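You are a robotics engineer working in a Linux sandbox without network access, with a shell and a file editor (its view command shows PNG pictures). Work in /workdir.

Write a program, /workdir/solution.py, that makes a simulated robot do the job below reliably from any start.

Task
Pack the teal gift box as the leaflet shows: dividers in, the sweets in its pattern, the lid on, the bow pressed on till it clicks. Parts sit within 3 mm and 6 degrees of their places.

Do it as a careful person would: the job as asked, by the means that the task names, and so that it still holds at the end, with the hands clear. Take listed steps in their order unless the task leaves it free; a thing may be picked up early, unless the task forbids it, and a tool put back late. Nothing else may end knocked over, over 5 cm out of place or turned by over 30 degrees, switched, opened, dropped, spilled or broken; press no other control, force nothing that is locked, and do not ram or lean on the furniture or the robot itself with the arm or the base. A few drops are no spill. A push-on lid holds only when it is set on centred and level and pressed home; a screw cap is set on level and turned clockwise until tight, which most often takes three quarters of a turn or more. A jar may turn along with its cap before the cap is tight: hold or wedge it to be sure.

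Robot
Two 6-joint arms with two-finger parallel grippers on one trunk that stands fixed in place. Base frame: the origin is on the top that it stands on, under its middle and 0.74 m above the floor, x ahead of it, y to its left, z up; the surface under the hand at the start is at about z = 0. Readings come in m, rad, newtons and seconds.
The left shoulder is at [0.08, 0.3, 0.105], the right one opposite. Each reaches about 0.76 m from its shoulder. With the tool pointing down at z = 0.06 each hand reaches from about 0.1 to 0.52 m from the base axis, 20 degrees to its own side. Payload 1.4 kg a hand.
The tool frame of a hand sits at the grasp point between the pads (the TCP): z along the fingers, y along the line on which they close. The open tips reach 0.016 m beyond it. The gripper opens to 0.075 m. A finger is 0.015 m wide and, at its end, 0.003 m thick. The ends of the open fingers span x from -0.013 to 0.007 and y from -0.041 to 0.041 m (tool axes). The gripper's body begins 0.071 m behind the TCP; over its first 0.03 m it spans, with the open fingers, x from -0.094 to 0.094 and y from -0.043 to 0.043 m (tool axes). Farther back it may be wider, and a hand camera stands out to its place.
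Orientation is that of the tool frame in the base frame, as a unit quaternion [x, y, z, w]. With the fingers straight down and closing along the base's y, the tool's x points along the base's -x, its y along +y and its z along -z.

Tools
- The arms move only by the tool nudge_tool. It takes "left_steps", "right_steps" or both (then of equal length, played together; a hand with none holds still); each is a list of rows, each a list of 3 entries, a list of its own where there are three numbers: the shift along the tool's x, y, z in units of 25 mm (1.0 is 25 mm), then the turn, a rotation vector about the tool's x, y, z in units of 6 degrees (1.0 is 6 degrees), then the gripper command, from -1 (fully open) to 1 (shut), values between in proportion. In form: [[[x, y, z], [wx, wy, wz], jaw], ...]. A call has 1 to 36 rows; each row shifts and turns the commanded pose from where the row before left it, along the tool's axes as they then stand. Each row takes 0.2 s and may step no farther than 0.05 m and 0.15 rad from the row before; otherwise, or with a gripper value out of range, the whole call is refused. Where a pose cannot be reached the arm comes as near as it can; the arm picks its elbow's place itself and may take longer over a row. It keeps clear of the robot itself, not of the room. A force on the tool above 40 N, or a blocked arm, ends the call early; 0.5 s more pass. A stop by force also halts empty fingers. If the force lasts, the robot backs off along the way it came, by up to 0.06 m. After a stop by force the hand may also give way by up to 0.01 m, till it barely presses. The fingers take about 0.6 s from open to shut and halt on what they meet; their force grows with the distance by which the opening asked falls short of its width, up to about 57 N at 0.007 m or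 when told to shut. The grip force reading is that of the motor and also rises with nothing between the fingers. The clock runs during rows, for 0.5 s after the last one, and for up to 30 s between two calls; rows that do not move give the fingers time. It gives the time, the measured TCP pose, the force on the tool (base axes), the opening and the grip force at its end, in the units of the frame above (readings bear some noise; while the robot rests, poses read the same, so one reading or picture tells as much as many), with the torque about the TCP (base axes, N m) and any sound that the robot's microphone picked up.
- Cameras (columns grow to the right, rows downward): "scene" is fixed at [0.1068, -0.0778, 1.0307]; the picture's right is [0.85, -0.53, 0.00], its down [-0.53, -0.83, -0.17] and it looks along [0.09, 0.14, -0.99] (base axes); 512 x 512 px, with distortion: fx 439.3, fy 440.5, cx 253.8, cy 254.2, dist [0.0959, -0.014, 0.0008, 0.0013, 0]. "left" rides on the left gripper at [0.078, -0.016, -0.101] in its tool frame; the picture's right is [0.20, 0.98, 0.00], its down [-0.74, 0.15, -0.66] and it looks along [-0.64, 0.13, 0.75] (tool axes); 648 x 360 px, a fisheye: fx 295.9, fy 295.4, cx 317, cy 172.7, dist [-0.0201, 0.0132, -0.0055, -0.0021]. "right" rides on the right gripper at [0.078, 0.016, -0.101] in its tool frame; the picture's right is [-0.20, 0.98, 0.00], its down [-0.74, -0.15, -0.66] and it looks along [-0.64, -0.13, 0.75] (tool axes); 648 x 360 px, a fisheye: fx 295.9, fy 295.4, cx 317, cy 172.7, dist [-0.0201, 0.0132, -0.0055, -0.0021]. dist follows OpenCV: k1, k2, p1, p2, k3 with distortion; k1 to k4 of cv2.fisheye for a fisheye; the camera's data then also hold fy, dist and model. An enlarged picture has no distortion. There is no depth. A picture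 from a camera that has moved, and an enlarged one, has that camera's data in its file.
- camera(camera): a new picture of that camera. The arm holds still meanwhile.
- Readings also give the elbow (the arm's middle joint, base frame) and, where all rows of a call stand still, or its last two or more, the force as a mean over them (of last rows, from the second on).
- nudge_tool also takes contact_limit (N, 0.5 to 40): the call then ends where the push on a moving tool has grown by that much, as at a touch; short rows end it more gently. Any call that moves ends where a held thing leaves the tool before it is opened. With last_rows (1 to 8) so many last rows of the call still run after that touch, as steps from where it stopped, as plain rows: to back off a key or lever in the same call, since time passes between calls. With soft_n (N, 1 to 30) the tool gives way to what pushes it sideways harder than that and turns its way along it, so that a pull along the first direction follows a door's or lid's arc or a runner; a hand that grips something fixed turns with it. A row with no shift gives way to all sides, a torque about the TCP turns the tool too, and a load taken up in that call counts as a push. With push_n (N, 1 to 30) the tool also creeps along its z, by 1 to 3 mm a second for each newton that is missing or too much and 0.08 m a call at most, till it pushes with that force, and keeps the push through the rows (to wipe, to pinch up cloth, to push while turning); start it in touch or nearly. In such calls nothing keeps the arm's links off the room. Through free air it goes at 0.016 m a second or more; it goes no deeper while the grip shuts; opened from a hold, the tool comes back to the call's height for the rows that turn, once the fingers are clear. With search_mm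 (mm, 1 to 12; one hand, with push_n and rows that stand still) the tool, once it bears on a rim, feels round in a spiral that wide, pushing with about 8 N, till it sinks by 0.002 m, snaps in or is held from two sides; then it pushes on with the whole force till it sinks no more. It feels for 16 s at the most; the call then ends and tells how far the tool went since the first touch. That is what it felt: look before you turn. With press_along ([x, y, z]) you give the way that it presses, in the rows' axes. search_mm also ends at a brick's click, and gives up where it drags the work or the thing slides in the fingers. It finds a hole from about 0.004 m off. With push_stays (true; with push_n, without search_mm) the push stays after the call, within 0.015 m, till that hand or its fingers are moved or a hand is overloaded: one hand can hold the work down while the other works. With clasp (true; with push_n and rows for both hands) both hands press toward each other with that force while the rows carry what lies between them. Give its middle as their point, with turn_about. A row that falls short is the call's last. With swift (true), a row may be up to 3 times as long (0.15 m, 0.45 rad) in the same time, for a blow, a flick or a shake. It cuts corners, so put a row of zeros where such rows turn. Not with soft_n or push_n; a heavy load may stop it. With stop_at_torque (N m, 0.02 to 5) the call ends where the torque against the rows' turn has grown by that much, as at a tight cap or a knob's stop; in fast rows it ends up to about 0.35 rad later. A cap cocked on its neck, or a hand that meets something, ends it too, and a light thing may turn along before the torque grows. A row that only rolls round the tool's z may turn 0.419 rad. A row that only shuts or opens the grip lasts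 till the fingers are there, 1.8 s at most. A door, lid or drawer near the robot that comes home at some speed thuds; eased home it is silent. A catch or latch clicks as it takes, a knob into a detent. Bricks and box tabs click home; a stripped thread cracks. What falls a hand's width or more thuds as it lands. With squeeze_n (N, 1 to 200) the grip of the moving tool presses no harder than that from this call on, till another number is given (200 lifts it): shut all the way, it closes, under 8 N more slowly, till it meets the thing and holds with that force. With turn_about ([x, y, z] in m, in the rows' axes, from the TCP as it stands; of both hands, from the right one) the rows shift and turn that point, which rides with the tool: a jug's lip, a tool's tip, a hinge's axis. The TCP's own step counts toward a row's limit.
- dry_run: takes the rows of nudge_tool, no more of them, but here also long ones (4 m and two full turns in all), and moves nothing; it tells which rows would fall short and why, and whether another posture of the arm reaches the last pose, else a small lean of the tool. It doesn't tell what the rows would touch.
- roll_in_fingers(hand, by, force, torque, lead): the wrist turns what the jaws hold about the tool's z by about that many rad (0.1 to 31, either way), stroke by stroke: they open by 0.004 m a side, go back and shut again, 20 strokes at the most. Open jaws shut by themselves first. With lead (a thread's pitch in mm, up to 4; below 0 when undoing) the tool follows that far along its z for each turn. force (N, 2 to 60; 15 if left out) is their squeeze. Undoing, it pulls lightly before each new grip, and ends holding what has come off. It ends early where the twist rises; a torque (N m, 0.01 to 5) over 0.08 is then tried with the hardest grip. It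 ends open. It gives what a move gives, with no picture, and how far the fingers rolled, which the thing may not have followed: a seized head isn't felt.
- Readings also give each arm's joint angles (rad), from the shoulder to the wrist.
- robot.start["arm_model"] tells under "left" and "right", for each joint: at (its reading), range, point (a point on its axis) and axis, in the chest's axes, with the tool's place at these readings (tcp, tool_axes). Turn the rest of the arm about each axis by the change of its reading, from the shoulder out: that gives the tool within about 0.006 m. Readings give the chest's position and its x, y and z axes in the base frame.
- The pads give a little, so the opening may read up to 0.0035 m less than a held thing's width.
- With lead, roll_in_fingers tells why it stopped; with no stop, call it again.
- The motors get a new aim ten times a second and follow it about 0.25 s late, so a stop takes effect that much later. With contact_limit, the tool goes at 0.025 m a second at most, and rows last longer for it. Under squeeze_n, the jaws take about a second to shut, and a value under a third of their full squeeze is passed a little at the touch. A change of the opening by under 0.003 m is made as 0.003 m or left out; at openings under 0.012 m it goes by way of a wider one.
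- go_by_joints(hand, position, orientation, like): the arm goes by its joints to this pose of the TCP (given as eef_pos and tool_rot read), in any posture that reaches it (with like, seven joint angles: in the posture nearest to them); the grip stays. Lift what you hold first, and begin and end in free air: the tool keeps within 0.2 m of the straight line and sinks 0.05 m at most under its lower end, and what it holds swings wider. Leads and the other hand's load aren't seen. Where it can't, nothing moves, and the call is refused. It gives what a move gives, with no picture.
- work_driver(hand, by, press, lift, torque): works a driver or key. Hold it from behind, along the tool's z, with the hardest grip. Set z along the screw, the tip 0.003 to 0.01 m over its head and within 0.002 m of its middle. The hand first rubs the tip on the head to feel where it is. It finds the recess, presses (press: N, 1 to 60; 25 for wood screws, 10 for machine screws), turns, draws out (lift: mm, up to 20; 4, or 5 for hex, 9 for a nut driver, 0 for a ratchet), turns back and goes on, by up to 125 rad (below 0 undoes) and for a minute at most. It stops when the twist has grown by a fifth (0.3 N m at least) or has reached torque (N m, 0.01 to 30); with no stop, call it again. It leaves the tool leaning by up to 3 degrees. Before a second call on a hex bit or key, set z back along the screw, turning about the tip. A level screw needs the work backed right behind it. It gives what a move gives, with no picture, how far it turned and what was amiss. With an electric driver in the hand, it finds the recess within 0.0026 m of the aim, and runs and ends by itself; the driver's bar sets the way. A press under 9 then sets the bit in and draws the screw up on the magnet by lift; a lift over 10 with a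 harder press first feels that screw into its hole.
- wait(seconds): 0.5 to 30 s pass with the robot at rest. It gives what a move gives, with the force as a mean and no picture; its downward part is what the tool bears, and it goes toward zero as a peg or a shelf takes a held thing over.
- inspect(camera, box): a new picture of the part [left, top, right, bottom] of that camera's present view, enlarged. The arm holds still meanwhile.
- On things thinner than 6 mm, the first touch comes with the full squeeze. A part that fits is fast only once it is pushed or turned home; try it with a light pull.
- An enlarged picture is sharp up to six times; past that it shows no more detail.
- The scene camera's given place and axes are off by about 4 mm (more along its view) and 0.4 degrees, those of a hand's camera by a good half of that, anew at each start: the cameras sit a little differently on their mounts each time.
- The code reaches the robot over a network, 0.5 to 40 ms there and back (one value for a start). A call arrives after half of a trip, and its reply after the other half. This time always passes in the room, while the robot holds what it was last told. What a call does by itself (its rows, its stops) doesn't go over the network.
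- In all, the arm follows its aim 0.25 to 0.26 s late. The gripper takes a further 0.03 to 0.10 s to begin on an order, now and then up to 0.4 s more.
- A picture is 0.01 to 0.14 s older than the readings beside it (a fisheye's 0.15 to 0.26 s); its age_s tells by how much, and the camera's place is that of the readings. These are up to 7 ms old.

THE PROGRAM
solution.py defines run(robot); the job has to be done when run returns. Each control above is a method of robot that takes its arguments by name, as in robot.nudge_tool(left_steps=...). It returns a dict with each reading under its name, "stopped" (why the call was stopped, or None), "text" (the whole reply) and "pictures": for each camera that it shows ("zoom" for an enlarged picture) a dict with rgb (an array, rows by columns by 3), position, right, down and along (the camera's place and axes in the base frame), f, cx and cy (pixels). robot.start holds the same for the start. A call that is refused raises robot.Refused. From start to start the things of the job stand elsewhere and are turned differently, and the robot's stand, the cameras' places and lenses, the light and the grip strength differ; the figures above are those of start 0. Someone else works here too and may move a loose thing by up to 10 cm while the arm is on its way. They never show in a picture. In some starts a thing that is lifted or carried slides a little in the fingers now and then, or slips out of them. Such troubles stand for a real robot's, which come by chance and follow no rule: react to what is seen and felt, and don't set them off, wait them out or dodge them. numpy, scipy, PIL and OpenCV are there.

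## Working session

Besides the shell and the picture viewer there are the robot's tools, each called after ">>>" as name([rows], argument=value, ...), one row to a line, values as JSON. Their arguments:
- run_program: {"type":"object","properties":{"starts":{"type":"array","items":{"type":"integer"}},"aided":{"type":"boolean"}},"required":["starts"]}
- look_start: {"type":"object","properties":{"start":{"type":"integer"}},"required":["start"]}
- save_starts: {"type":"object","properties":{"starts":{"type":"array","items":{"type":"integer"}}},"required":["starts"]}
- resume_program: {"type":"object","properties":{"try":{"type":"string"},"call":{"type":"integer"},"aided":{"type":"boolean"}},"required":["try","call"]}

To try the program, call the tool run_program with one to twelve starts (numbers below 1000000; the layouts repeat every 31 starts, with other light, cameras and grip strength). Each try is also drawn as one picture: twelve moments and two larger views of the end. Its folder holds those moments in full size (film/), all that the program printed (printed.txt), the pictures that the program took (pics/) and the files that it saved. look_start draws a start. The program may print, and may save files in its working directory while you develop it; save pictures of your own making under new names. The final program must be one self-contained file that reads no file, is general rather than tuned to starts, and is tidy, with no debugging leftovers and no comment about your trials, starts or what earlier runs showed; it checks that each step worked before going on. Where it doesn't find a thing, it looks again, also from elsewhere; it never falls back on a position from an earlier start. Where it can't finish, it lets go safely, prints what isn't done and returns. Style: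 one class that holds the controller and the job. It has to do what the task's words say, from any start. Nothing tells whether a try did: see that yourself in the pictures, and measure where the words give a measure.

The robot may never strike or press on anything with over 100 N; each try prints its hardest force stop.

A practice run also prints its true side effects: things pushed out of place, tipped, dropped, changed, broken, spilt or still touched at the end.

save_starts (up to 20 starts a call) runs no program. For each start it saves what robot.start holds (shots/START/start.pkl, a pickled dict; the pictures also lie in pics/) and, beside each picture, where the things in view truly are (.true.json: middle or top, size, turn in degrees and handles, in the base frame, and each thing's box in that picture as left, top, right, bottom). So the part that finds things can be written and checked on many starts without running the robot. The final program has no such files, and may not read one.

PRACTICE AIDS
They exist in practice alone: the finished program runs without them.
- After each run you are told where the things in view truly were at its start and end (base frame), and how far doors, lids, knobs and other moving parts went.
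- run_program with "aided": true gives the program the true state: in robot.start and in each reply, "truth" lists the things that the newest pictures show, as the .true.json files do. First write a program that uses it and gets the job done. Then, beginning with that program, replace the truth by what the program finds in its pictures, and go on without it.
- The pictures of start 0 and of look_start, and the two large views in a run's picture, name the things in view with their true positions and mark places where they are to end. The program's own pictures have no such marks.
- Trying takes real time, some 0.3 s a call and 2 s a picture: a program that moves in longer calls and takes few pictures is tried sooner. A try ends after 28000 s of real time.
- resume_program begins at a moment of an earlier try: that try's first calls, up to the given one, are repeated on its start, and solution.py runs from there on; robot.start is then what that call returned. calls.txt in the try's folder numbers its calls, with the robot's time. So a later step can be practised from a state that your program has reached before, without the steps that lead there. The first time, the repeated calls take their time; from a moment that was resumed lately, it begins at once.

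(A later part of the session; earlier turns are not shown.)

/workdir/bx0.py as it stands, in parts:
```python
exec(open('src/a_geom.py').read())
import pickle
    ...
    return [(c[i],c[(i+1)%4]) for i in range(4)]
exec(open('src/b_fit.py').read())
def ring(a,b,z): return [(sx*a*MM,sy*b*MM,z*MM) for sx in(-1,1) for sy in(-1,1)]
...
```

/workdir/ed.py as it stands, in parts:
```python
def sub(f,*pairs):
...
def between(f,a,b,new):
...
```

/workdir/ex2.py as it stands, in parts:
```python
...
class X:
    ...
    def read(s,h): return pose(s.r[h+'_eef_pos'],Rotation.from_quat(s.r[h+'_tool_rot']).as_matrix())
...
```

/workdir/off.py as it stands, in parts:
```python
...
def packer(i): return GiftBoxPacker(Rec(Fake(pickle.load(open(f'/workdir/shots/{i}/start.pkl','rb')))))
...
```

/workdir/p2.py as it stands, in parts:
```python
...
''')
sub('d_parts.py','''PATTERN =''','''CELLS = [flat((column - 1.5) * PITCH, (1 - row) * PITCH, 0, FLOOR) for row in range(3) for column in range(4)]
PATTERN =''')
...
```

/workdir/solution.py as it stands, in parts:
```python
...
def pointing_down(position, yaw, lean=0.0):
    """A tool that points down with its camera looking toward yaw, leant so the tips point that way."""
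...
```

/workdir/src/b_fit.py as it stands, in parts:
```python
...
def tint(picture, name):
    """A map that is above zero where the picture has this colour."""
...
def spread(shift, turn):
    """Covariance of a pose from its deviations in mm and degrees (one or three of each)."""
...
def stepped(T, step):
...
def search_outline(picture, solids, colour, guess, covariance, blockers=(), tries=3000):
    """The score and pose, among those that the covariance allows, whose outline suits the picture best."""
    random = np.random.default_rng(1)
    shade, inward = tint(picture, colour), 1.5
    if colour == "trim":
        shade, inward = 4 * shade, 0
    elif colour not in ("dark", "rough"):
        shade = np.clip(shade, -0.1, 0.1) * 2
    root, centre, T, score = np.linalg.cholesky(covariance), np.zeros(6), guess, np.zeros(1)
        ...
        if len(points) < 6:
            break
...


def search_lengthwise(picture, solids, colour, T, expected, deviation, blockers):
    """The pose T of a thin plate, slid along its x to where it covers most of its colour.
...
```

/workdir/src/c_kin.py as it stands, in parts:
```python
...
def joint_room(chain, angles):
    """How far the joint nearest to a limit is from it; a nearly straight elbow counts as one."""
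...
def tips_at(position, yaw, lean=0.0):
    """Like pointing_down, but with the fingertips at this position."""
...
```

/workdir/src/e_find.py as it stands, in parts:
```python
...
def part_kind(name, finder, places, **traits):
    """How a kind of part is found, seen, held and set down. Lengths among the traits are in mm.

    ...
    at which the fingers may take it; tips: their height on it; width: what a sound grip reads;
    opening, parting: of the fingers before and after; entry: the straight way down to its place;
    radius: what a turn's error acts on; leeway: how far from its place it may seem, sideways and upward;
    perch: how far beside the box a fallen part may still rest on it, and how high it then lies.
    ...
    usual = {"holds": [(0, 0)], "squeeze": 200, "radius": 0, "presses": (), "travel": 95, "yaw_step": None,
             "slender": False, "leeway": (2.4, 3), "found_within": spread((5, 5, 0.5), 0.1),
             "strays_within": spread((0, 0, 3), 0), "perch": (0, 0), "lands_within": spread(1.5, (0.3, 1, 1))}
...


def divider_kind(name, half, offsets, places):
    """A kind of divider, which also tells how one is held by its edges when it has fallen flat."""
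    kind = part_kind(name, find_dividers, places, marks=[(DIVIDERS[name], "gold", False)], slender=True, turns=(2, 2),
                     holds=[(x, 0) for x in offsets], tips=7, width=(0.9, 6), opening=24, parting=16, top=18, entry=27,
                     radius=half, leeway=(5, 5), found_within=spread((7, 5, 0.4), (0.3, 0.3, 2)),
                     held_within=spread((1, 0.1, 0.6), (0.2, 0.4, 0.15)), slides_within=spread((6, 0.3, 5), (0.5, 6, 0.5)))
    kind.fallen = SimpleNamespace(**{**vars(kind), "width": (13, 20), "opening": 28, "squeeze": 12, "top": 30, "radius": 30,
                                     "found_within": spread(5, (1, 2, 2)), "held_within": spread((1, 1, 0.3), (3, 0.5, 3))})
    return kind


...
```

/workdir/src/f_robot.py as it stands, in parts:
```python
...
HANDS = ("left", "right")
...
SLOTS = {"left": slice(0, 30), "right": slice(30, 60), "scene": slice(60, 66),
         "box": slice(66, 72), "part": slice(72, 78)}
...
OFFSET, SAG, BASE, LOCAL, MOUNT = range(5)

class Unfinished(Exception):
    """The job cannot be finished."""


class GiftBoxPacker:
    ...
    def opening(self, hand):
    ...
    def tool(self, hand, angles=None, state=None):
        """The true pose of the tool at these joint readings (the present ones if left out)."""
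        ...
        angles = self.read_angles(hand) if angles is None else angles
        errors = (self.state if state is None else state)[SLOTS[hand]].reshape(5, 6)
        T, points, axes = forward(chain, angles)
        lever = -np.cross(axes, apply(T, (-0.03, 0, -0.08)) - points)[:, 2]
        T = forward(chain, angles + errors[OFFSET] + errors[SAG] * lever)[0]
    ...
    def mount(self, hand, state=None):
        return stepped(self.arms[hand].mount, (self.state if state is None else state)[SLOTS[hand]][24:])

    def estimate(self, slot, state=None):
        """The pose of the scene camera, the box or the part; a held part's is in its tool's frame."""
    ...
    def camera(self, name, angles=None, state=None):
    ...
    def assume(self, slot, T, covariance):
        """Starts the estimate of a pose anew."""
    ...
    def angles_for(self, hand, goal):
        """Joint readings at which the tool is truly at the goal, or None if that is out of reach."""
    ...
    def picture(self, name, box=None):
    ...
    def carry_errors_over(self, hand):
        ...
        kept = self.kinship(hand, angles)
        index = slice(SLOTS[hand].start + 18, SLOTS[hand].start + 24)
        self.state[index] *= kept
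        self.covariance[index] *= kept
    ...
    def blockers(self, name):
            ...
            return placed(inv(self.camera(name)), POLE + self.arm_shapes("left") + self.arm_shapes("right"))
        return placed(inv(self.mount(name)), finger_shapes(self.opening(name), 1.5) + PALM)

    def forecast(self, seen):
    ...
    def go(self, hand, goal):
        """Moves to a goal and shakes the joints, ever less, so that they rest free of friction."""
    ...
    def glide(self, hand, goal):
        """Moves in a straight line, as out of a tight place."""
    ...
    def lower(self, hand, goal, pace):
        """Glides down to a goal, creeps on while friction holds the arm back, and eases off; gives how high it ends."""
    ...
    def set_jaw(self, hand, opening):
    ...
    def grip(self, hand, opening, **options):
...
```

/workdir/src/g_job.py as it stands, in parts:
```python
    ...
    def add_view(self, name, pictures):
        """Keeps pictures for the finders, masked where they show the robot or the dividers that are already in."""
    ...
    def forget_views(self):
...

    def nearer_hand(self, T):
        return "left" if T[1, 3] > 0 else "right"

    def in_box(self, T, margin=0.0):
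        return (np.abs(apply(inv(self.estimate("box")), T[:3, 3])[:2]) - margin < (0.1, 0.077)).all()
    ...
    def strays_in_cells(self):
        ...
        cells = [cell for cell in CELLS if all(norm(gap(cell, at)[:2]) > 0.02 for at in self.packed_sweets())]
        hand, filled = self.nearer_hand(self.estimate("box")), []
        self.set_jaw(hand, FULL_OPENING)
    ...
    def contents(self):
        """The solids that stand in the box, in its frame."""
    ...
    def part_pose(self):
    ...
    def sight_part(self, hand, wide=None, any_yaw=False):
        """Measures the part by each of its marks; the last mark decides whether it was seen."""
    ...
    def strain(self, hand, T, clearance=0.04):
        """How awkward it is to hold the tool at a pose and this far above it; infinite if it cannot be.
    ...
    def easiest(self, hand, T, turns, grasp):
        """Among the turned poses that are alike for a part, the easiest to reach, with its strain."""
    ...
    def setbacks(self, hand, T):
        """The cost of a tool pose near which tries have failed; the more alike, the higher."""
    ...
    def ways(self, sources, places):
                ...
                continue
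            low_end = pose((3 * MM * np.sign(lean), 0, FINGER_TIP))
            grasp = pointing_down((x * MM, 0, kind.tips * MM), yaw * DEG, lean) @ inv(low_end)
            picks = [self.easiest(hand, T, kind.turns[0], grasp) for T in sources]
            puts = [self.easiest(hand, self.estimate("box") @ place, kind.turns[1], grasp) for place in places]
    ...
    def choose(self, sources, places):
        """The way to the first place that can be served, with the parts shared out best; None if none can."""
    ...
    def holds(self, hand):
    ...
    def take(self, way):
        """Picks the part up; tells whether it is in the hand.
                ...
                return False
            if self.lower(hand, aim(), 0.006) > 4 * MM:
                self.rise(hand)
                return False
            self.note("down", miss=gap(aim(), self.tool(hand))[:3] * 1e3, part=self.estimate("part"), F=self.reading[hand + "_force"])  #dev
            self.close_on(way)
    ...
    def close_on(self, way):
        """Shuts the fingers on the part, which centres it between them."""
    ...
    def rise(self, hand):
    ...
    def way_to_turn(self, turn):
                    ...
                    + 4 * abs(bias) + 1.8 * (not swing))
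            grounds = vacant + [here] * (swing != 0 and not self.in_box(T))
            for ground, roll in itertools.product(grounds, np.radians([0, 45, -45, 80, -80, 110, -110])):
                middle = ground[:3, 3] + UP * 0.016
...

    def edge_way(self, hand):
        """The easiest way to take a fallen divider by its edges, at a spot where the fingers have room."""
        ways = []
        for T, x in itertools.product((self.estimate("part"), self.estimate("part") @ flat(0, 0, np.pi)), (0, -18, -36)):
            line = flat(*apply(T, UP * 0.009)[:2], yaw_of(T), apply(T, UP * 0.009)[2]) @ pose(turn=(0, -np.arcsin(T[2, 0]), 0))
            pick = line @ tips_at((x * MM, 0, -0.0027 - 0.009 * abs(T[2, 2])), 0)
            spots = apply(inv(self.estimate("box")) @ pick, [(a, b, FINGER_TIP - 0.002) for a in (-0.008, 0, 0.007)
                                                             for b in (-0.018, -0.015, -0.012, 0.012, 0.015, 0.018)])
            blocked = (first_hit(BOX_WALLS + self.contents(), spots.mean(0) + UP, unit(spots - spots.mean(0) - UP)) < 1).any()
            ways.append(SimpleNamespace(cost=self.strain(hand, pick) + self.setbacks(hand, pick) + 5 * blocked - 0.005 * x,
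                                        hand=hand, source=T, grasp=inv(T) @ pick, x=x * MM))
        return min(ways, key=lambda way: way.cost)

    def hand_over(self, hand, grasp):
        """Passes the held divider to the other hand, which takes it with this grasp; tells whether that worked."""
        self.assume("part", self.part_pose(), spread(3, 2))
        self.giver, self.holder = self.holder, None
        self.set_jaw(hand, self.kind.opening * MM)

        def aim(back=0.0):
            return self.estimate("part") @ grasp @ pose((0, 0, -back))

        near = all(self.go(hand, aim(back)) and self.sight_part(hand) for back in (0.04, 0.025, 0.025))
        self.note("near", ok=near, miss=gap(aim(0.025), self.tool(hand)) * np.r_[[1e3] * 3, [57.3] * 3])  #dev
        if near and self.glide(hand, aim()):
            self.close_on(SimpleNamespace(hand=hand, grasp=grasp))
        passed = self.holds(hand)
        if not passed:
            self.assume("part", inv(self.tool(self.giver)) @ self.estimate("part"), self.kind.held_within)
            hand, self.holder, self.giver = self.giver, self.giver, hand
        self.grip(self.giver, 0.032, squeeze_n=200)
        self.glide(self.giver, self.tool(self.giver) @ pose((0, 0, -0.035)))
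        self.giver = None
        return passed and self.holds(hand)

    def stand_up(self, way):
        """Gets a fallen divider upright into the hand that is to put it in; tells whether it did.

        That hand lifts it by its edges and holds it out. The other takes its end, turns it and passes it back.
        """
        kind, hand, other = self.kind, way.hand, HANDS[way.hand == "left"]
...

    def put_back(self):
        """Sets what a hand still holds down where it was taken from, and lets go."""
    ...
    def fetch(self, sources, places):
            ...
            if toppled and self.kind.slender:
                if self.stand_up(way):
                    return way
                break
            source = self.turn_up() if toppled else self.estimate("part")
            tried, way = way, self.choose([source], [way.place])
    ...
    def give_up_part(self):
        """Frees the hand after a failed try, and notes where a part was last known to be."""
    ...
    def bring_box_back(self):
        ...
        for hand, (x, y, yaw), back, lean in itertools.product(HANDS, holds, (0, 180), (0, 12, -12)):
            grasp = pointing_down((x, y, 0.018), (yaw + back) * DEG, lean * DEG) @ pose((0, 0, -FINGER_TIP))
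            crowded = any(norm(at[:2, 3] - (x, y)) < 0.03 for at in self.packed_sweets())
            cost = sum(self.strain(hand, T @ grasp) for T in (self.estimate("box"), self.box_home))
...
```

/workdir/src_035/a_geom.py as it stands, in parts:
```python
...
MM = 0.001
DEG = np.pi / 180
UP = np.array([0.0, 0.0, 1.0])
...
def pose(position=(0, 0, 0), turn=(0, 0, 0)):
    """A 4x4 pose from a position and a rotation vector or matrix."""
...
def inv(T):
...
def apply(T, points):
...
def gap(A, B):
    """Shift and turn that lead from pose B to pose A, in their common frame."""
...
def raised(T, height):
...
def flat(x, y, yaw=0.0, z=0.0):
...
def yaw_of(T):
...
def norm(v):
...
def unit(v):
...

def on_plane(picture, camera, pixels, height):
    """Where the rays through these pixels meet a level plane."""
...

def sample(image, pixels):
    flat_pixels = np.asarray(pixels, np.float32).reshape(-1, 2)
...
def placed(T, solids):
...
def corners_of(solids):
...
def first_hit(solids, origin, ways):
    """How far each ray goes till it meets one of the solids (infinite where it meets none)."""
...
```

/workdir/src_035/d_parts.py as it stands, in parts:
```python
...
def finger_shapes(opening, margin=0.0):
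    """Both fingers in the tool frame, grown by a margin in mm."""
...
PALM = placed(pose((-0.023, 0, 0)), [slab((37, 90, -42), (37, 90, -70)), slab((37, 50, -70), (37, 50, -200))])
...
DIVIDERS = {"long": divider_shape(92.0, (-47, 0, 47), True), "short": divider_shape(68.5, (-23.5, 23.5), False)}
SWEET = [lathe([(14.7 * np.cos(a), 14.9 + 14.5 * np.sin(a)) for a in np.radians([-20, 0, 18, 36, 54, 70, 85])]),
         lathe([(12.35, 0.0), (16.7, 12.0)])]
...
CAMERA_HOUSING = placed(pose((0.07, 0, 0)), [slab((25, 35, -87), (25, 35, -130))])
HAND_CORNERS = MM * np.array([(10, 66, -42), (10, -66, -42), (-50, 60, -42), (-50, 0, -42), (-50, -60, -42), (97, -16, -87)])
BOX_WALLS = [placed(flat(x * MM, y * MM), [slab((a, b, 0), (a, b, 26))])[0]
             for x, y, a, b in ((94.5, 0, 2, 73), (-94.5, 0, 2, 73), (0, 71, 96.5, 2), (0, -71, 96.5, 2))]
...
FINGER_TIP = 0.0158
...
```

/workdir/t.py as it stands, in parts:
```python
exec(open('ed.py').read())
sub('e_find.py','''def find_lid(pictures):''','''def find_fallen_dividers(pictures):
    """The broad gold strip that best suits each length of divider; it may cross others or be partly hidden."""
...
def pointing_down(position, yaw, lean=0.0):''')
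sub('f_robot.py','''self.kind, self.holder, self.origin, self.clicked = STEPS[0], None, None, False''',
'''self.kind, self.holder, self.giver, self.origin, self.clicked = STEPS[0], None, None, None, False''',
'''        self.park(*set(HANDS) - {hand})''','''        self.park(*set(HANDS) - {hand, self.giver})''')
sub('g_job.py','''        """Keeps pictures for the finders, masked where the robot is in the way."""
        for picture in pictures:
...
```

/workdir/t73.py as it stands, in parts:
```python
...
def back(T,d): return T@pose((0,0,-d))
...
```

```bash
cd /workdir && cp -r src src_036 && python - <<'E'
from ed import *
between('g_job.py','    def edge_way(self, hand):','    def put_back(self):','''    def edge_way(self, hand):
        """The easiest way to take a fallen divider by its edges, at a spot where the fingertips can pass below it."""
        part, ways = self.estimate("part"), []
        middle, solids = apply(part, UP * 0.009), placed(self.estimate("box"), BOX_WALLS + self.contents())
        soles = [(x * MM, side * y * MM, FINGER_TIP) for x in range(-9, 10, 3) for y in range(9, 21, 2) for side in (-1, 1)]
        for T, x in itertools.product((part, part @ flat(0, 0, np.pi)), range(0, -45, -6)):
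            line = pose(middle, UP * yaw_of(T)) @ pose(turn=(0, -np.arcsin(T[2, 0]), 0))
            pick = line @ tips_at((x * MM, 0, -0.006 - 0.009 * abs(T[2, 2])), 0)
            pick = raised(pick, max(0, -0.002 - apply(pick, soles)[:, 2].mean()))
            down = apply(pick, soles) - (pick[:3, 3] + UP)
            blocked = first_hit(solids, pick[:3, 3] + UP, unit(down)) < norm(down)
            cost = self.strain(hand, pick) + self.setbacks(hand, pick) + 20 * blocked.mean() - 0.005 * x
            ways.append(SimpleNamespace(cost=cost, hand=hand, source=T, grasp=inv(T) @ pick))
        return min(ways, key=lambda way: way.cost)

    def receive(self, hand, grasp):
        """Takes the divider from the other hand with this grasp, or leaves it there; tells whether it took it."""
        self.assume("part", self.part_pose(), spread(4, 3))
        self.giver, self.holder = self.holder, None
        self.set_jaw(hand, 0.03)

        def aim(aside=0.0, back=0.0):
            return self.estimate("part") @ grasp @ pose((0, aside, -back))

        seen = [self.go(hand, aim(*spot)) and self.sight_part(hand) for spot in ((0.03, 0.04), (-0.03, 0.04), (0, 0.03))]
        self.note("near", ok=seen, miss=gap(aim(0, 0.03), self.tool(hand)) * np.r_[[1e3] * 3, [57.3] * 3])  #dev
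        if any(seen) and self.go(hand, aim(0, 0.012)) and self.glide(hand, aim()):
            self.close_on(SimpleNamespace(hand=hand, grasp=grasp))
        passed = self.holds(hand)
        if not passed:
            self.assume("part", inv(self.tool(self.giver)) @ self.part_pose(), self.kind.held_within)
            self.holder, self.giver = self.giver, hand
        self.grip(self.giver, 0.032, squeeze_n=200)
        self.glide(self.giver, self.tool(self.giver) @ pose((0, 0, -0.04)))
        self.giver = None
        return passed

    def hand_over(self, giver, taker, grasp):
        """Passes the held divider on; where the taker's fingers shut on nothing, they reach farther next time."""
        return any(self.holds(giver) and self.receive(taker, grasp @ pose((0, 0, farther)))
                   for farther in (0, 0.004, 0.008))

    def stand_up(self, way):
        """Gets a fallen divider upright into the hand that is to put it in; tells whether it did.

        That hand lifts it by its edges and holds it out. The other takes its end, turns it and passes it back.
        """
        kind, hand, other = self.kind, way.hand, HANDS[way.hand == "left"]
        edge, self.kind = self.edge_way(hand), kind.fallen
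        self.note("edge", cost=edge.cost, grasp=edge.grasp[:3, 3] * 1e3, source=edge.source)  #dev
        self.failures.append((hand, edge.source @ edge.grasp))
        taken = edge.cost < np.inf and self.take(edge)
        self.kind, origin, side = kind, self.origin, 1 if hand == "left" else -1
        if not taken:
            return False
        line = flat(0.28, 0.12 * side, -95 * side * DEG, 0.1) @ pose(turn=(0, -20 * DEG, 0))
        by_end = tips_at(((kind.radius - 13) * MM, 0, 0.007), np.pi, 65 * DEG)
        by_top = min((tips_at((kind.holds[0][0] * MM, 0, 0.004), 0, lean * DEG) for lean in (0, 10, -10, 19, -19)),
                     key=lambda grasp: self.easiest(hand, way.goal, 2, grasp)[0] + 1.5 * abs(grasp[0, 2]))

        def hold_out(roll):
            T = line @ pose(turn=(roll, 0, 0)) @ pose(-UP * 0.009)
            return self.go(self.holder, T @ inv(self.estimate("part")))

        done = (hold_out(np.copysign(np.pi / 2, -self.estimate("part")[1, 2])) and self.holds(hand)
                and self.sight_part(hand) and self.hand_over(hand, other, by_end)
                and hold_out(0) and self.hand_over(other, hand, by_top))
        self.forget_views()
        self.origin = origin if self.holder == hand else self.arms[other].aim
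        if not done:
            self.give_up_part()
        return done

''')
sub('g_job.py','''                if self.stand_up(way):
                    return way
                break
''','''                if self.stand_up(way):
                    return way
                continue
''',
'''            if self.lower(hand, aim(), 0.006) > 4 * MM:
                self.rise(hand)
                return False
''','''            if self.lower(hand, aim(), 0.006) > kind.shortfall * MM:
                self.rise(hand)
                return False
''')
sub('f_robot.py','''        return placed(inv(self.mount(name)), finger_shapes(self.opening(name), 1.5) + PALM)
''','''        shapes = placed(inv(self.mount(name)), finger_shapes(self.opening(name), 1.5) + PALM)
        if self.giver:
            shapes += placed(inv(self.camera(name)) @ self.tool(self.giver), finger_shapes(self.opening(self.giver), 3))
        return shapes
''')
sub('e_find.py','''"slender": False, "leeway": (2.4, 3),''','''"slender": False, "shortfall": 4, "leeway": (2.4, 3),''',
'''    opening, parting: of the fingers before and after; entry: the straight way down to its place;
''','''    opening, parting: of the fingers before and after; shortfall: how far above their aim they may come to rest;
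    entry: the straight way down to its place;
''',
'''    kind.fallen = SimpleNamespace(**{**vars(kind), "width": (13, 20), "opening": 28, "squeeze": 12, "top": 30, "radius": 30,
                                     "found_within": spread(5, (1, 2, 2)), "held_within": spread((1, 1, 0.3), (3, 0.5, 3))})
''','''    kind.fallen = SimpleNamespace(**dict(
        vars(kind), width=(13, 20), opening=28, parting=26, squeeze=12, top=30, radius=30, shortfall=9,
        found_within=spread(5, (1, 2, 2)), held_within=spread((1, 1, 0.3), (3, 0.5, 3))))
''')
E
python build.py e17.py && cat > t77.py <<'E'
exec(open('off.py').read())
np.set_printoptions(precision=2)
corn=np.r_[corners_of(CAMERA_HOUSING),corners_of(finger_shapes(.03)),HAND_CORNERS,HAND_CORNERS*(1,-1,1)]
for hand,other,side in (('left','right',1),('right','left',-1)):
  p=packer(0)
  line = flat(0.28, 0.12 * side, -95 * side * DEG, 0.1) @ pose(turn=(0, -20 * DEG, 0))
  def room(h,T): 
    return '%.2f/%.0f'%(joint_room(p.arms[h].chain,p.angles_for(h,T)),apply(T,corn)[:,2].min()*1e3)
  for x in (0,-42):
    print(hand,x,[room(hand,line@pose(turn=(r*DEG,0,0))@tips_at((x*MM,0,-.006),0)) for r in (-40,-25,0,25,40)])
  for half in (68,92):
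    END=tips_at(((half-13)*MM,0,.007),np.pi,65*DEG)
    for s in (1,-1,0):
      H=line@pose(turn=(s*np.pi/2,0,0))@pose((0,0,-.009))
      print('  B',half,s,[room(other,H@END@pose((0,a,-b))) for a,b in ((.03,.04),(-.03,.04),(0,0),(0,-.008))])
    for lean in (0,19,-19):
      G=tips_at(((-9 if half==68 else -35)*MM,0,.004),0,lean*DEG)
      print('  A',half,lean,[room(hand,H@G@pose((0,a,-b))) for a,b in ((.03,.04),(-.03,.04),(0,0))])
E
python t77.py
```

```text
2196 lines
left 0 ['-1.00/83', '-1.00/86', '0.45/92', '0.79/86', '0.61/83']
left -42 ['-1.00/68', '-1.00/71', '0.46/78', '0.67/71', '0.48/68']
  B 68 1 ['0.22/57', '0.41/114', '0.40/73', '0.40/71']
  B 68 -1 ['0.32/114', '0.30/57', '0.36/73', '0.37/71']
  B 68 0 ['0.73/141', '0.66/141', '0.71/112', '0.71/107']
  A 68 0 ['0.27/128', '0.29/128', '0.45/90']
  A 68 19 ['0.36/119', '0.36/119', '0.57/88']
  A 68 -19 ['0.11/132', '0.14/132', '0.29/92']
  B 92 1 ['0.16/66', '0.38/122', '0.36/81', '0.38/79']
  B 92 -1 ['0.30/122', '0.29/66', '0.33/81', '0.34/79']
  B 92 0 ['0.75/149', '0.67/149', '0.73/121', '0.73/115']
  A 92 0 ['0.28/119', '0.29/119', '0.46/81']
  A 92 19 ['0.32/110', '0.30/110', '0.53/79']
  A 92 -19 ['0.16/123', '0.17/123', '0.33/83']
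right 0 ['0.61/83', '0.79/86', '0.45/92', '-1.00/86', '-1.00/83']
right -42 ['0.48/68', '0.67/71', '0.46/78', '-1.00/71', '-1.00/68']
  B 68 1 ['0.30/57', '0.32/114', '0.36/73', '0.37/71']
  B 68 -1 ['0.41/114', '0.22/57', '0.40/73', '0.40/71']
  B 68 0 ['0.66/141', '0.73/141', '0.71/112', '0.71/107']
  A 68 0 ['0.29/128', '0.27/128', '0.45/90']
  A 68 19 ['0.36/119', '0.36/119', '0.57/88']
  A 68 -19 ['0.14/132', '0.11/132', '0.29/92']
  B 92 1 ['0.29/66', '0.30/122', '0.33/81', '0.34/79']
  B 92 -1 ['0.38/122', '0.16/66', '0.36/81', '0.38/79']
  B 92 0 ['0.67/149', '0.75/149', '0.73/121', '0.73/115']
  A 92 0 ['0.29/119', '0.28/119', '0.46/81']
  A 92 19 ['0.30/110', '0.32/110', '0.53/79']
  A 92 -19 ['0.17/123', '0.16/123', '0.33/83']
```

```bash
cd /workdir && python - <<'E'
from ed import *
between('g_job.py','    def hand_over(self, giver, taker, grasp):','    def put_back(self):','''    def hand_over(self, giver, taker, line, roll, grasp):
        """Holds the divider out along a line, at about this roll in degrees, and passes it on.

        Where the taker's fingers shut on nothing, they reach farther next time.
        """
        def room(T):
            return min(joint_room(self.arms[hand].chain, self.angles_for(hand, T @ hold))
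                       for hand, hold in ((giver, inv(self.estimate("part"))), (taker, grasp)))

        poses = {more: line @ pose(turn=((roll + more) * DEG, 0, 0)) @ pose(-UP * 0.009) for more in range(-30, 31, 10)}
        best = max(poses, key=lambda more: room(poses[more]) - 0.005 * abs(more))
        self.note("roll", roll=roll + best, room=room(poses[best]))  #dev
        if not (self.go(giver, poses[best] @ inv(self.estimate("part"))) and self.holds(giver)):
            return False
        if roll:
            self.sight_part(giver)
        return any(self.holds(giver) and self.receive(taker, grasp @ pose((0, 0, farther)))
                   for farther in (0, 0.004, 0.008))

    def stand_up(self, way):
        """Gets a fallen divider upright into the hand that is to put it in; tells whether it did.

        That hand lifts it by its edges and holds it out. The other takes its end, turns it and passes it back.
        """
        kind, hand, other = self.kind, way.hand, HANDS[way.hand == "left"]
        edge, self.kind = self.edge_way(hand), kind.fallen
        self.note("edge", cost=edge.cost, grasp=edge.grasp[:3, 3] * 1e3, source=edge.source)  #dev
        self.failures.append((hand, edge.source @ edge.grasp))
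        taken = edge.cost < np.inf and self.take(edge)
        self.kind, origin, side = kind, self.origin, 1 if hand == "left" else -1
        if not taken:
            return False
        line = flat(0.28, 0.12 * side, -95 * side * DEG, 0.1) @ pose(turn=(0, -20 * DEG, 0))
        by_end = tips_at(((kind.radius - 13) * MM, 0, 0.007), np.pi, 65 * DEG)
        by_top = min((tips_at((kind.holds[0][0] * MM, 0, 0.004), 0, lean * DEG) for lean in (0, 10, -10, 19, -19)),
                     key=lambda grasp: self.easiest(hand, way.goal, 2, grasp)[0] + 1.5 * abs(grasp[0, 2]))
        done = (self.hand_over(hand, other, line, np.copysign(90, -self.estimate("part")[1, 2]), by_end)
                and self.hand_over(other, hand, line, 0, by_top))
        self.forget_views()
        self.origin = origin if self.holder == hand else self.arms[other].aim
        if not done:
            self.give_up_part()
        return done

''')
E
python build.py e17.py && cat > t77.py <<'E'
exec(open('off.py').read())
np.set_printoptions(precision=2)
for hand,other,side in (('left','right',1),):
  p=packer(0)
  line = flat(0.28, 0.12 * side, -95 * side * DEG, 0.1) @ pose(turn=(0, -20 * DEG, 0))
  def room(h,T): return '%.2f'%(joint_room(p.arms[h].chain,p.angles_for(h,T)))
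  print([room(hand,line@pose(turn=(r*DEG,0,0))@tips_at((0,0,-.006),0)) for r in (-20,-15,-10,-5)])
  END=tips_at(((68-13)*MM,0,.007),np.pi,65*DEG)
  print({r:room(other,line@pose(turn=(r*DEG,0,0))@pose((0,0,-.009))@END) for r in (-130,-120,-110,-100,-70,-60,60,70,100,110,120,130)})
E
python t77.py
```

```text
2204 lines
['0.08', '0.18', '0.27', '0.36']
{-130: '-1.00', -120: '0.22', -110: '0.28', -100: '0.31', -70: '0.50', -60: '0.58', 60: '0.69', 70: '0.59', 100: '0.22', 110: '0.05', 120: '-1.00', 130: '-1.00'}
```

```bash
cd /workdir && cat build.py; python build.py final; awk 'length>120{print FILENAME":"FNR": "length": "$0}' solution.py | cut -c1-190; python - <<'E'
import ast,re
s=open('/workdir/solution.py').read();t=ast.parse(s)
names=[n.name for n in ast.walk(t) if isinstance(n,(ast.FunctionDef,ast.ClassDef))]+[x.id for n in t.body if isinstance(n,ast.Assign) for tt in n.targets for x in ast.walk(tt) if isinstance(x,ast.Name)]
print([n for n in set(names) if len(re.findall(r'\b'+n+r'\b',s))<2])
for n in ast.walk(t):
    if isinstance(n,ast.FunctionDef):
        st={x.id for x in ast.walk(n) if isinstance(x,ast.Name) and isinstance(x.ctx,ast.Store)}|{a.arg for a in n.args.args}
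        ld={x.id for x in ast.walk(n) if isinstance(x,ast.Name) and isinstance(x.ctx,ast.Load)}
        if st-ld-{'_'}: print(n.name,st-ld)
E
```

```text
import sys,glob
src=''.join(open(f).read() for f in sorted(glob.glob('/workdir/src/*.py')))
if sys.argv[1:]==['final']:
    src=''.join(l for l in src.splitlines(True) if '#dev' not in l)
else:
    src+=open('/workdir/dev.py').read()+''.join(open(f).read() for f in sys.argv[1:])
compile(src,'solution.py','exec');open('/workdir/solution.py','w').write(src);print(len(src.splitlines()),'lines')
2087 lines
solution.py:392: 124:             T = search_lengthwise(pictures[0], solids, colour, T, (inv(T) @ guess)[0, 3], covariance[0, 0] ** 0.5, blockers)
solution.py:440: 126:         drop = sample(soft, pixels - inward * blur * normals) - sample(soft, pixels + (1.5 if inward else 4) * blur * normals)
solution.py:464: 125:     scores = [worth[np.isfinite(first_hit(solids, inv(T)[:3, 3] - (expected + shift, 0, 0), unit(points) @ T[:3, :3]))].sum()
solution.py:598: 125: HAND_CORNERS = MM * np.array([(10, 66, -42), (10, -66, -42), (-50, 60, -42), (-50, 0, -42), (-50, -60, -42), (97, -16, -87)])
solution.py:814: 123:                      held_within=spread((1, 0.1, 0.6), (0.2, 0.4, 0.15)), slides_within=spread((6, 0.3, 5), (0.5, 6, 0.5)))
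solution.py:1248: 122:         short = [(back, roll * max(0, 1 - back / 0.12), lean) for back in np.arange(0, 0.3, 0.02) for lean in (0, 12, 24)]
solution.py:1277: 121:         self.add_view("scene", [self.picture("scene", np.r_[corner, np.add(corner, size)].tolist()) for corner in corners
solution.py:1288: 125:             goals = (pointing_down((foot[0] + ahead + dx, foot[1] + side * (outward + dy), 0.135), side * (yaw + turn) * DEG)
solution.py:1485: 126:         """Tries the ways in which the part may lie, in views from three sides, and starts its estimate anew from the best."""
solution.py:1561: 122:         """A tool pose at a sweet, shifted till fingers at this opening in mm go into its cell; and the room they lack."""
solution.py:1645: 121:         if self.kind.shape is SWEET and (self.share < 0.8 or not seen) and (self.share > 0.3 or self.in_box(way.source)):
solution.py:1713: 124:         vacant = [spot for spot in self.vacant if all(norm(gap(spot, other)[:2]) > 0.03 for other in others)][-3:] or [here]
solution.py:1770: 124:         soles = [(x * MM, side * y * MM, FINGER_TIP) for x in range(-9, 10, 3) for y in range(9, 21, 2) for side in (-1, 1)]
solution.py:1790: 121:         seen = [self.go(hand, aim(*spot)) and self.sight_part(hand) for spot in ((0.03, 0.04), (-0.03, 0.04), (0, 0.03))]
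solution.py:1966: 137:             way = None if sits is not False or attempt == 3 or self.kind.name == "bow" else self.choose([self.estimate("part")], [place])
solution.py:2011: 129:             ways.append((cost + self.setbacks(hand, self.estimate("box") @ grasp) + 0.05 * abs(lean) + 3 * crowded, hand, grasp))
['MOUNT', 'on_plane', '__init__']
nearer_hand {'self'}
```

```bash
cd /workdir && python - <<'E'
from ed import *
between('a_geom.py','def on_plane(','def sample(','')
sub('b_fit.py',
'''            T = search_lengthwise(pictures[0], solids, colour, T, (inv(T) @ guess)[0, 3], covariance[0, 0] ** 0.5, blockers)
''','''            ahead, deviation = (inv(T) @ guess)[0, 3], covariance[0, 0] ** 0.5
            T = search_lengthwise(pictures[0], solids, colour, T, ahead, deviation, blockers)
''',
'''    shade, inward = tint(picture, colour), 1.5
    if colour == "trim":
        shade, inward = 4 * shade, 0
''','''    shade, inward, outward = tint(picture, colour), 1.5, 1.5
    if colour == "trim":
        shade, inward, outward = 4 * shade, 0, 4
''',
'''sample(soft, pixels + (1.5 if inward else 4) * blur * normals)''','''sample(soft, pixels + outward * blur * normals)''',
'''    scores = [worth[np.isfinite(first_hit(solids, inv(T)[:3, 3] - (expected + shift, 0, 0), unit(points) @ T[:3, :3]))].sum()
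              for shift in shifts]
''','''    eye, ways = inv(T)[:3, 3], unit(points) @ T[:3, :3]
    scores = [worth[np.isfinite(first_hit(solids, eye - (expected + shift, 0, 0), ways))].sum() for shift in shifts]
''')
sub('d_parts.py','''HAND_CORNERS = MM * np.array([(10, 66, -42), (10, -66, -42), (-50, 60, -42), (-50, 0, -42), (-50, -60, -42), (97, -16, -87)])''',
'''HAND_CORNERS = MM * np.array([(10, 66, -42), (10, -66, -42), (-50, 60, -42), (-50, 0, -42), (-50, -60, -42),
                              (97, -16, -87)])''')
sub('e_find.py','''    kind = part_kind(name, find_dividers, places, marks=[(DIVIDERS[name], "gold", False)], slender=True, turns=(2, 2),
                     holds=[(x, 0) for x in offsets], tips=7, width=(0.9, 6), opening=24, parting=16, top=18, entry=27,
                     radius=half, leeway=(5, 5), found_within=spread((7, 5, 0.4), (0.3, 0.3, 2)),
                     held_within=spread((1, 0.1, 0.6), (0.2, 0.4, 0.15)), slides_within=spread((6, 0.3, 5), (0.5, 6, 0.5)))
''','''    kind = part_kind(
        name, find_dividers, places, marks=[(DIVIDERS[name], "gold", False)], slender=True, turns=(2, 2),
        holds=[(x, 0) for x in offsets], tips=7, width=(0.9, 6), opening=24, parting=16, top=18, entry=27,
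        radius=half, leeway=(5, 5), found_within=spread((7, 5, 0.4), (0.3, 0.3, 2)),
        held_within=spread((1, 0.1, 0.6), (0.2, 0.4, 0.15)), slides_within=spread((6, 0.3, 5), (0.5, 6, 0.5)))
''')
sub('f_robot.py','''        return stepped(self.arms[hand].mount, (self.state if state is None else state)[SLOTS[hand]][24:])
''','''        errors = (self.state if state is None else state)[SLOTS[hand]].reshape(5, 6)
        return stepped(self.arms[hand].mount, errors[MOUNT])
''','''        index = slice(SLOTS[hand].start + 18, SLOTS[hand].start + 24)
''','''        index = slice(SLOTS[hand].start + 6 * LOCAL, SLOTS[hand].start + 6 * LOCAL + 6)
''')
sub('g_job.py',
'''        short = [(back, roll * max(0, 1 - back / 0.12), lean) for back in np.arange(0, 0.3, 0.02) for lean in (0, 12, 24)]
''','''        short = [(back, roll * max(0, 1 - back / 0.12), lean)
                 for back in np.arange(0, 0.3, 0.02) for lean in (0, 12, 24)]
''',
'''        self.add_view("scene", [self.picture("scene", np.r_[corner, np.add(corner, size)].tolist()) for corner in corners
                                if (np.abs(pixels - corner - size / 2).max(1) < 0.42 * size).any()])
''','''        tiles = [np.r_[corner, np.add(corner, size)].tolist() for corner in corners
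                 if (np.abs(pixels - corner - size / 2).max(1) < 0.42 * size).any()]
        self.add_view("scene", [self.picture("scene", tile) for tile in tiles])
''',
'''            goals = (pointing_down((foot[0] + ahead + dx, foot[1] + side * (outward + dy), 0.135), side * (yaw + turn) * DEG)
                     for dx, dy, turn in self.random.uniform((-0.02, -0.03, -25), (0.01, 0, 25), (12, 3)))
''','''            spots = self.random.uniform((-0.02, -0.03, -25), (0.01, 0, 25), (12, 3)) + (ahead, outward, yaw)
            goals = (pointing_down((foot[0] + x, foot[1] + side * y, 0.135), side * turn * DEG) for x, y, turn in spots)
''',
'''"""Tries the ways in which the part may lie, in views from three sides, and starts its estimate anew from the best."""''',
'''"""Tries the ways in which the part may lie, seen from three sides; its estimate starts anew from the best."""''',
'''"""A tool pose at a sweet, shifted till fingers at this opening in mm go into its cell; and the room they lack."""''',
'''"""A tool pose at a sweet, shifted till fingers this many mm apart go into its cell, and the room they lack."""''',
'''        if self.kind.shape is SWEET and (self.share < 0.8 or not seen) and (self.share > 0.3 or self.in_box(way.source)):
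''','''        doubtful = (self.share < 0.8 or not seen) and (self.share > 0.3 or self.in_box(way.source))
        if self.kind.shape is SWEET and doubtful:
''',
'''        vacant = [spot for spot in self.vacant if all(norm(gap(spot, other)[:2]) > 0.03 for other in others)][-3:] or [here]
''','''        vacant = [spot for spot in self.vacant if all(norm(gap(spot, other)[:2]) > 0.03 for other in others)]
''','''            grounds = vacant + [here] * (swing != 0 and not self.in_box(T))
''','''            grounds = (vacant[-3:] or [here]) + [here] * (swing != 0 and not self.in_box(T))
''',
'''        soles = [(x * MM, side * y * MM, FINGER_TIP) for x in range(-9, 10, 3) for y in range(9, 21, 2) for side in (-1, 1)]
''','''        soles = [(x * MM, side * y * MM, FINGER_TIP)
                 for x in range(-9, 10, 3) for y in range(9, 21, 2) for side in (-1, 1)]
''',
'''        seen = [self.go(hand, aim(*spot)) and self.sight_part(hand) for spot in ((0.03, 0.04), (-0.03, 0.04), (0, 0.03))]
''','''        seen = [self.go(hand, aim(aside, back)) and self.sight_part(hand)
                for aside, back in ((0.03, 0.04), (-0.03, 0.04), (0, 0.03))]
''',
'''            way = None if sits is not False or attempt == 3 or self.kind.name == "bow" else self.choose([self.estimate("part")], [place])
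''','''            again = sits is False and attempt < 3 and self.kind.name != "bow"
            way = self.choose([self.estimate("part")], [place]) if again else None
''',
'''            grasp = pointing_down((x, y, 0.018), (yaw + back) * DEG, lean * DEG) @ pose((0, 0, -FINGER_TIP))
''','''            grasp = tips_at((x, y, 0.018), (yaw + back) * DEG, lean * DEG)
''',
'''            ways.append((cost + self.setbacks(hand, self.estimate("box") @ grasp) + 0.05 * abs(lean) + 3 * crowded, hand, grasp))
''','''            cost += self.setbacks(hand, self.estimate("box") @ grasp) + 0.05 * abs(lean) + 3 * crowded
            ways.append((cost, hand, grasp))
''',
'''            low_end = pose((3 * MM * np.sign(lean), 0, FINGER_TIP))
            grasp = pointing_down((x * MM, 0, kind.tips * MM), yaw * DEG, lean) @ inv(low_end)
''','''            grasp = tips_at((x * MM, 0, kind.tips * MM), yaw * DEG, lean) @ pose((-3 * MM * np.sign(lean), 0, 0))
''',
'''    def nearer_hand(self, T):
        return "left" if T[1, 3] > 0 else "right"

''','')
s=open('src/g_job.py').read().replace('self.nearer_hand(','nearer_hand(');open('src/g_job.py','w').write(s)
sub('f_robot.py','''class Unfinished(Exception):''','''def nearer_hand(T):
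    return "left" if T[1, 3] > 0 else "right"


class Unfinished(Exception):''')
E
python build.py final; awk 'length>120{print FILENAME":"FNR": "length": "$0}' solution.py | cut -c1-190; grep -n "nearer_hand\|on_plane" e1[4-7].py e9.py; sed -i 's/^NDROP=.*/NDROP=2;SPAN=(.15,.8);MOST=9/' e17.py; python build.py e17.py
```

```text
2092 lines
2209 lines
```

>>> run_program(starts=[201,38,41,53], aided=true)

```text
start 201: the program ran to its end; ended at 1655 s after 647 calls; force stops 0; side effects: none; picture: runs/037_start201/film.png
truly, at the start (base frame, m): teal gift box middle [0.252, 0.186, 0.013], turned 88.0 degrees; long divider middle [0.143, 0.427, 0.017], turned -77.0 degrees; long divider middle [0.177, 0.434, 0.017], turned -77.0 degrees; short divider middle [0.211, 0.442, 0.017], turned -77.0 degrees; short divider middle [0.246, 0.45, 0.017], turned -77.0 degrees; short divider middle [0.28, 0.457, 0.017], turned -77.0 degrees; chocolate sweet middle [0.168, 0.02, 0.019], turned -89.0 degrees; chocolate sweet middle [0.168, -0.04, 0.019], turned -52.0 degrees; chocolate sweet middle [0.169, -0.1, 0.019], turned -15.0 degrees; chocolate sweet middle [0.17, -0.16, 0.019], turned 22.0 degrees; coconut sweet middle [0.228, 0.02, 0.019], turned -52.0 degrees; coconut sweet middle [0.228, -0.04, 0.019], turned -15.0 degrees; coconut sweet middle [0.229, -0.1, 0.019], turned 22.0 degrees; coconut sweet middle [0.23, -0.16, 0.019], turned 59.0 degrees; pink sweet middle [0.288, 0.021, 0.019], turned -15.0 degrees; pink sweet middle [0.288, -0.039, 0.019], turned 22.0 degrees
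truly, at the end (base frame, m): teal gift box middle [0.256, 0.183, 0.013], turned 88.0 degrees; long divider middle [0.28, 0.182, 0.014], turned 88.0 degrees; long divider middle [0.233, 0.183, 0.014], turned 89.0 degrees; short divider middle [0.297, 0.097, 0.027], turned 89.0 degrees; short divider middle [0.256, 0.183, 0.014], turned 179.0 degrees; short divider middle [0.255, 0.136, 0.014], turned 179.0 degrees; chocolate sweet middle [0.168, 0.02, 0.019], turned -89.0 degrees; chocolate sweet middle [0.168, -0.04, 0.019], turned -52.0 degrees; chocolate sweet middle [0.169, -0.1, 0.019], turned -15.0 degrees; chocolate sweet middle [0.17, -0.16, 0.019], turned 22.0 degrees; coconut sweet middle [0.228, 0.02, 0.019], turned -52.0 degrees; coconut sweet middle [0.228, -0.04, 0.019], turned -15.0 degrees; coconut sweet middle [0.229, -0.1, 0.019], turned 22.0 degrees; coconut sweet middle [0.23, -0.16, 0.019], turned 59.0 degrees; pink sweet middle [0.288, 0.021, 0.019], turned -15.0 degrees; pink sweet middle [0.288, -0.039, 0.019], turned 22.0 degrees
Not done: enough; short not packed
real 2114 s cpu 192

start 38: the program ran to its end; ended at 2079 s after 907 calls; force stops 0; side effects: none; picture: runs/037_start38/film.png
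truly, at the start (base frame, m): teal gift box middle [0.228, 0.124, 0.013], turned 77.0 degrees; long divider middle [0.184, 0.367, 0.017], turned -87.0 degrees; long divider middle [0.219, 0.369, 0.017], turned -87.0 degrees; short divider middle [0.253, 0.371, 0.017], turned -87.0 degrees; short divider middle [0.288, 0.373, 0.017], turned -87.0 degrees; short divider middle [0.323, 0.375, 0.017], turned -87.0 degrees; chocolate sweet middle [0.239, -0.107, 0.019], turned -91.0 degrees; chocolate sweet middle [0.238, -0.167, 0.019], turned -54.0 degrees; chocolate sweet middle [0.237, -0.227, 0.019], turned -17.0 degrees; chocolate sweet middle [0.236, -0.287, 0.019], turned 20.0 degrees; coconut sweet middle [0.299, -0.108, 0.019], turned -54.0 degrees; coconut sweet middle [0.298, -0.168, 0.019], turned -17.0 degrees; coconut sweet middle [0.297, -0.228, 0.019], turned 20.0 degrees; coconut sweet middle [0.296, -0.288, 0.019], turned 57.0 degrees; pink sweet middle [0.359, -0.109, 0.019], turned -17.0 degrees; pink sweet middle [0.358, -0.169, 0.019], turned 20.0 degrees
truly, at the end (base frame, m): teal gift box middle [0.228, 0.128, 0.013], turned 77.0 degrees; long divider middle [0.205, 0.134, 0.014], turned 77.0 degrees; long divider middle [0.251, 0.124, 0.014], turned 77.0 degrees; short divider middle [0.312, 0.084, 0.002], turned 74.0 degrees; short divider middle [0.274, 0.212, 0.027], turned -142.0 degrees; short divider middle [0.228, 0.128, 0.014], turned 167.0 degrees; chocolate sweet middle [0.239, -0.107, 0.019], turned -91.0 degrees; chocolate sweet middle [0.238, -0.167, 0.019], turned -54.0 degrees; chocolate sweet middle [0.237, -0.227, 0.019], turned -17.0 degrees; chocolate sweet middle [0.236, -0.287, 0.019], turned 20.0 degrees; coconut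 sweet middle [0.299, -0.108, 0.019], turned -54.0 degrees; coconut sweet middle [0.298, -0.168, 0.019], turned -17.0 degrees; coconut sweet middle [0.297, -0.228, 0.019], turned 20.0 degrees; coconut sweet middle [0.296, -0.288, 0.019], turned 57.0 degrees; pink sweet middle [0.359, -0.109, 0.019], turned -17.0 degrees; pink sweet middle [0.358, -0.169, 0.019], turned 20.0 degrees
Not done: enough; short not packed
real 2600 s cpu 151

start 41: the program ran to its end; ended at 2071 s after 798 calls; force stops 0; side effects: none; picture: runs/037_start41/film.png
truly, at the start (base frame, m): teal gift box middle [0.208, 0.238, 0.013], turned -93.0 degrees; long divider middle [0.204, 0.467, 0.017], turned -64.0 degrees; long divider middle [0.236, 0.482, 0.017], turned -64.0 degrees; short divider middle [0.267, 0.498, 0.017], turned -64.0 degrees; short divider middle [0.299, 0.513, 0.017], turned -64.0 degrees; short divider middle [0.33, 0.528, 0.017], turned -64.0 degrees; chocolate sweet middle [0.185, 0.005, 0.019], turned -100.0 degrees; chocolate sweet middle [0.174, -0.054, 0.019], turned -63.0 degrees; chocolate sweet middle [0.163, -0.113, 0.019], turned -26.0 degrees; chocolate sweet middle [0.152, -0.172, 0.019], turned 11.0 degrees; coconut sweet middle [0.244, -0.005, 0.019], turned -63.0 degrees; coconut sweet middle [0.233, -0.064, 0.019], turned -26.0 degrees; coconut sweet middle [0.222, -0.123, 0.019], turned 11.0 degrees; coconut sweet middle [0.211, -0.182, 0.019], turned 48.0 degrees; pink sweet middle [0.303, -0.016, 0.019], turned -26.0 degrees; pink sweet middle [0.292, -0.075, 0.019], turned 11.0 degrees
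truly, at the end (base frame, m): teal gift box middle [0.217, 0.235, 0.013], turned -90.0 degrees; long divider middle [0.193, 0.235, 0.014], turned 90.0 degrees; long divider middle [0.24, 0.235, 0.014], turned 90.0 degrees; short divider middle [0.295, 0.112, 0.019], turned -72.0 degrees; short divider middle [0.216, 0.236, 0.014], turned 180.0 degrees; short divider middle [0.216, 0.188, 0.014], turned 180.0 degrees; chocolate sweet middle [0.185, 0.005, 0.019], turned -100.0 degrees; chocolate sweet middle [0.174, -0.054, 0.019], turned -63.0 degrees; chocolate sweet middle [0.163, -0.113, 0.019], turned -26.0 degrees; chocolate sweet middle [0.152, -0.172, 0.019], turned 11.0 degrees; coconut sweet middle [0.244, -0.005, 0.019], turned -63.0 degrees; coconut sweet middle [0.233, -0.064, 0.019], turned -26.0 degrees; coconut sweet middle [0.222, -0.123, 0.019], turned 11.0 degrees; coconut sweet middle [0.211, -0.182, 0.019], turned 48.0 degrees; pink sweet middle [0.303, -0.016, 0.019], turned -26.0 degrees; pink sweet middle [0.292, -0.075, 0.019], turned 11.0 degrees
Not done: enough; short not packed
real 2533 s cpu 178

start 53: the program ran to its end; ended at 2346 s after 963 calls; force stops 0; side effects: none; picture: runs/037_start53/film.png
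truly, at the start (base frame, m): teal gift box middle [0.214, -0.061, 0.013], turned 38.0 degrees; long divider middle [0.22, 0.178, 0.017], turned -73.0 degrees; long divider middle [0.254, 0.188, 0.017], turned -73.0 degrees; short divider middle [0.287, 0.198, 0.017], turned -73.0 degrees; short divider middle [0.321, 0.208, 0.017], turned -73.0 degrees; short divider middle [0.354, 0.218, 0.017], turned -73.0 degrees; chocolate sweet middle [0.24, -0.301, 0.019], turned -109.0 degrees; chocolate sweet middle [0.22, -0.358, 0.019], turned -72.0 degrees; chocolate sweet middle [0.201, -0.415, 0.019], turned -35.0 degrees; chocolate sweet middle [0.182, -0.471, 0.019], turned 2.0 degrees; coconut sweet middle [0.296, -0.32, 0.019], turned -72.0 degrees; coconut sweet middle [0.277, -0.377, 0.019], turned -35.0 degrees; coconut sweet middle [0.258, -0.434, 0.019], turned 2.0 degrees; coconut sweet middle [0.238, -0.491, 0.019], turned 39.0 degrees; pink sweet middle [0.353, -0.34, 0.019], turned -35.0 degrees; pink sweet middle [0.334, -0.396, 0.019], turned 2.0 degrees
truly, at the end (base frame, m): teal gift box middle [0.152, -0.057, 0.013], turned 38.0 degrees; long divider middle [0.138, -0.039, 0.014], turned -142.0 degrees; long divider middle [0.167, -0.076, 0.014], turned -142.0 degrees; short divider middle [0.29, 0.199, 0.017], turned -73.0 degrees; short divider middle [0.153, -0.058, 0.014], turned -52.0 degrees; short divider middle [0.32, 0.09, 0.002], turned 37.0 degrees; chocolate sweet middle [0.24, -0.301, 0.019], turned -109.0 degrees; chocolate sweet middle [0.22, -0.358, 0.019], turned -72.0 degrees; chocolate sweet middle [0.201, -0.415, 0.019], turned -35.0 degrees; chocolate sweet middle [0.182, -0.471, 0.019], turned 2.0 degrees; coconut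 sweet middle [0.296, -0.32, 0.019], turned -72.0 degrees; coconut sweet middle [0.277, -0.377, 0.019], turned -35.0 degrees; coconut sweet middle [0.258, -0.434, 0.019], turned 2.0 degrees; coconut sweet middle [0.238, -0.491, 0.019], turned 39.0 degrees; pink sweet middle [0.353, -0.34, 0.019], turned -35.0 degrees; pink sweet middle [0.334, -0.396, 0.019], turned 2.0 degrees
Not done: enough; short not packed
real 2849 s cpu 276
```

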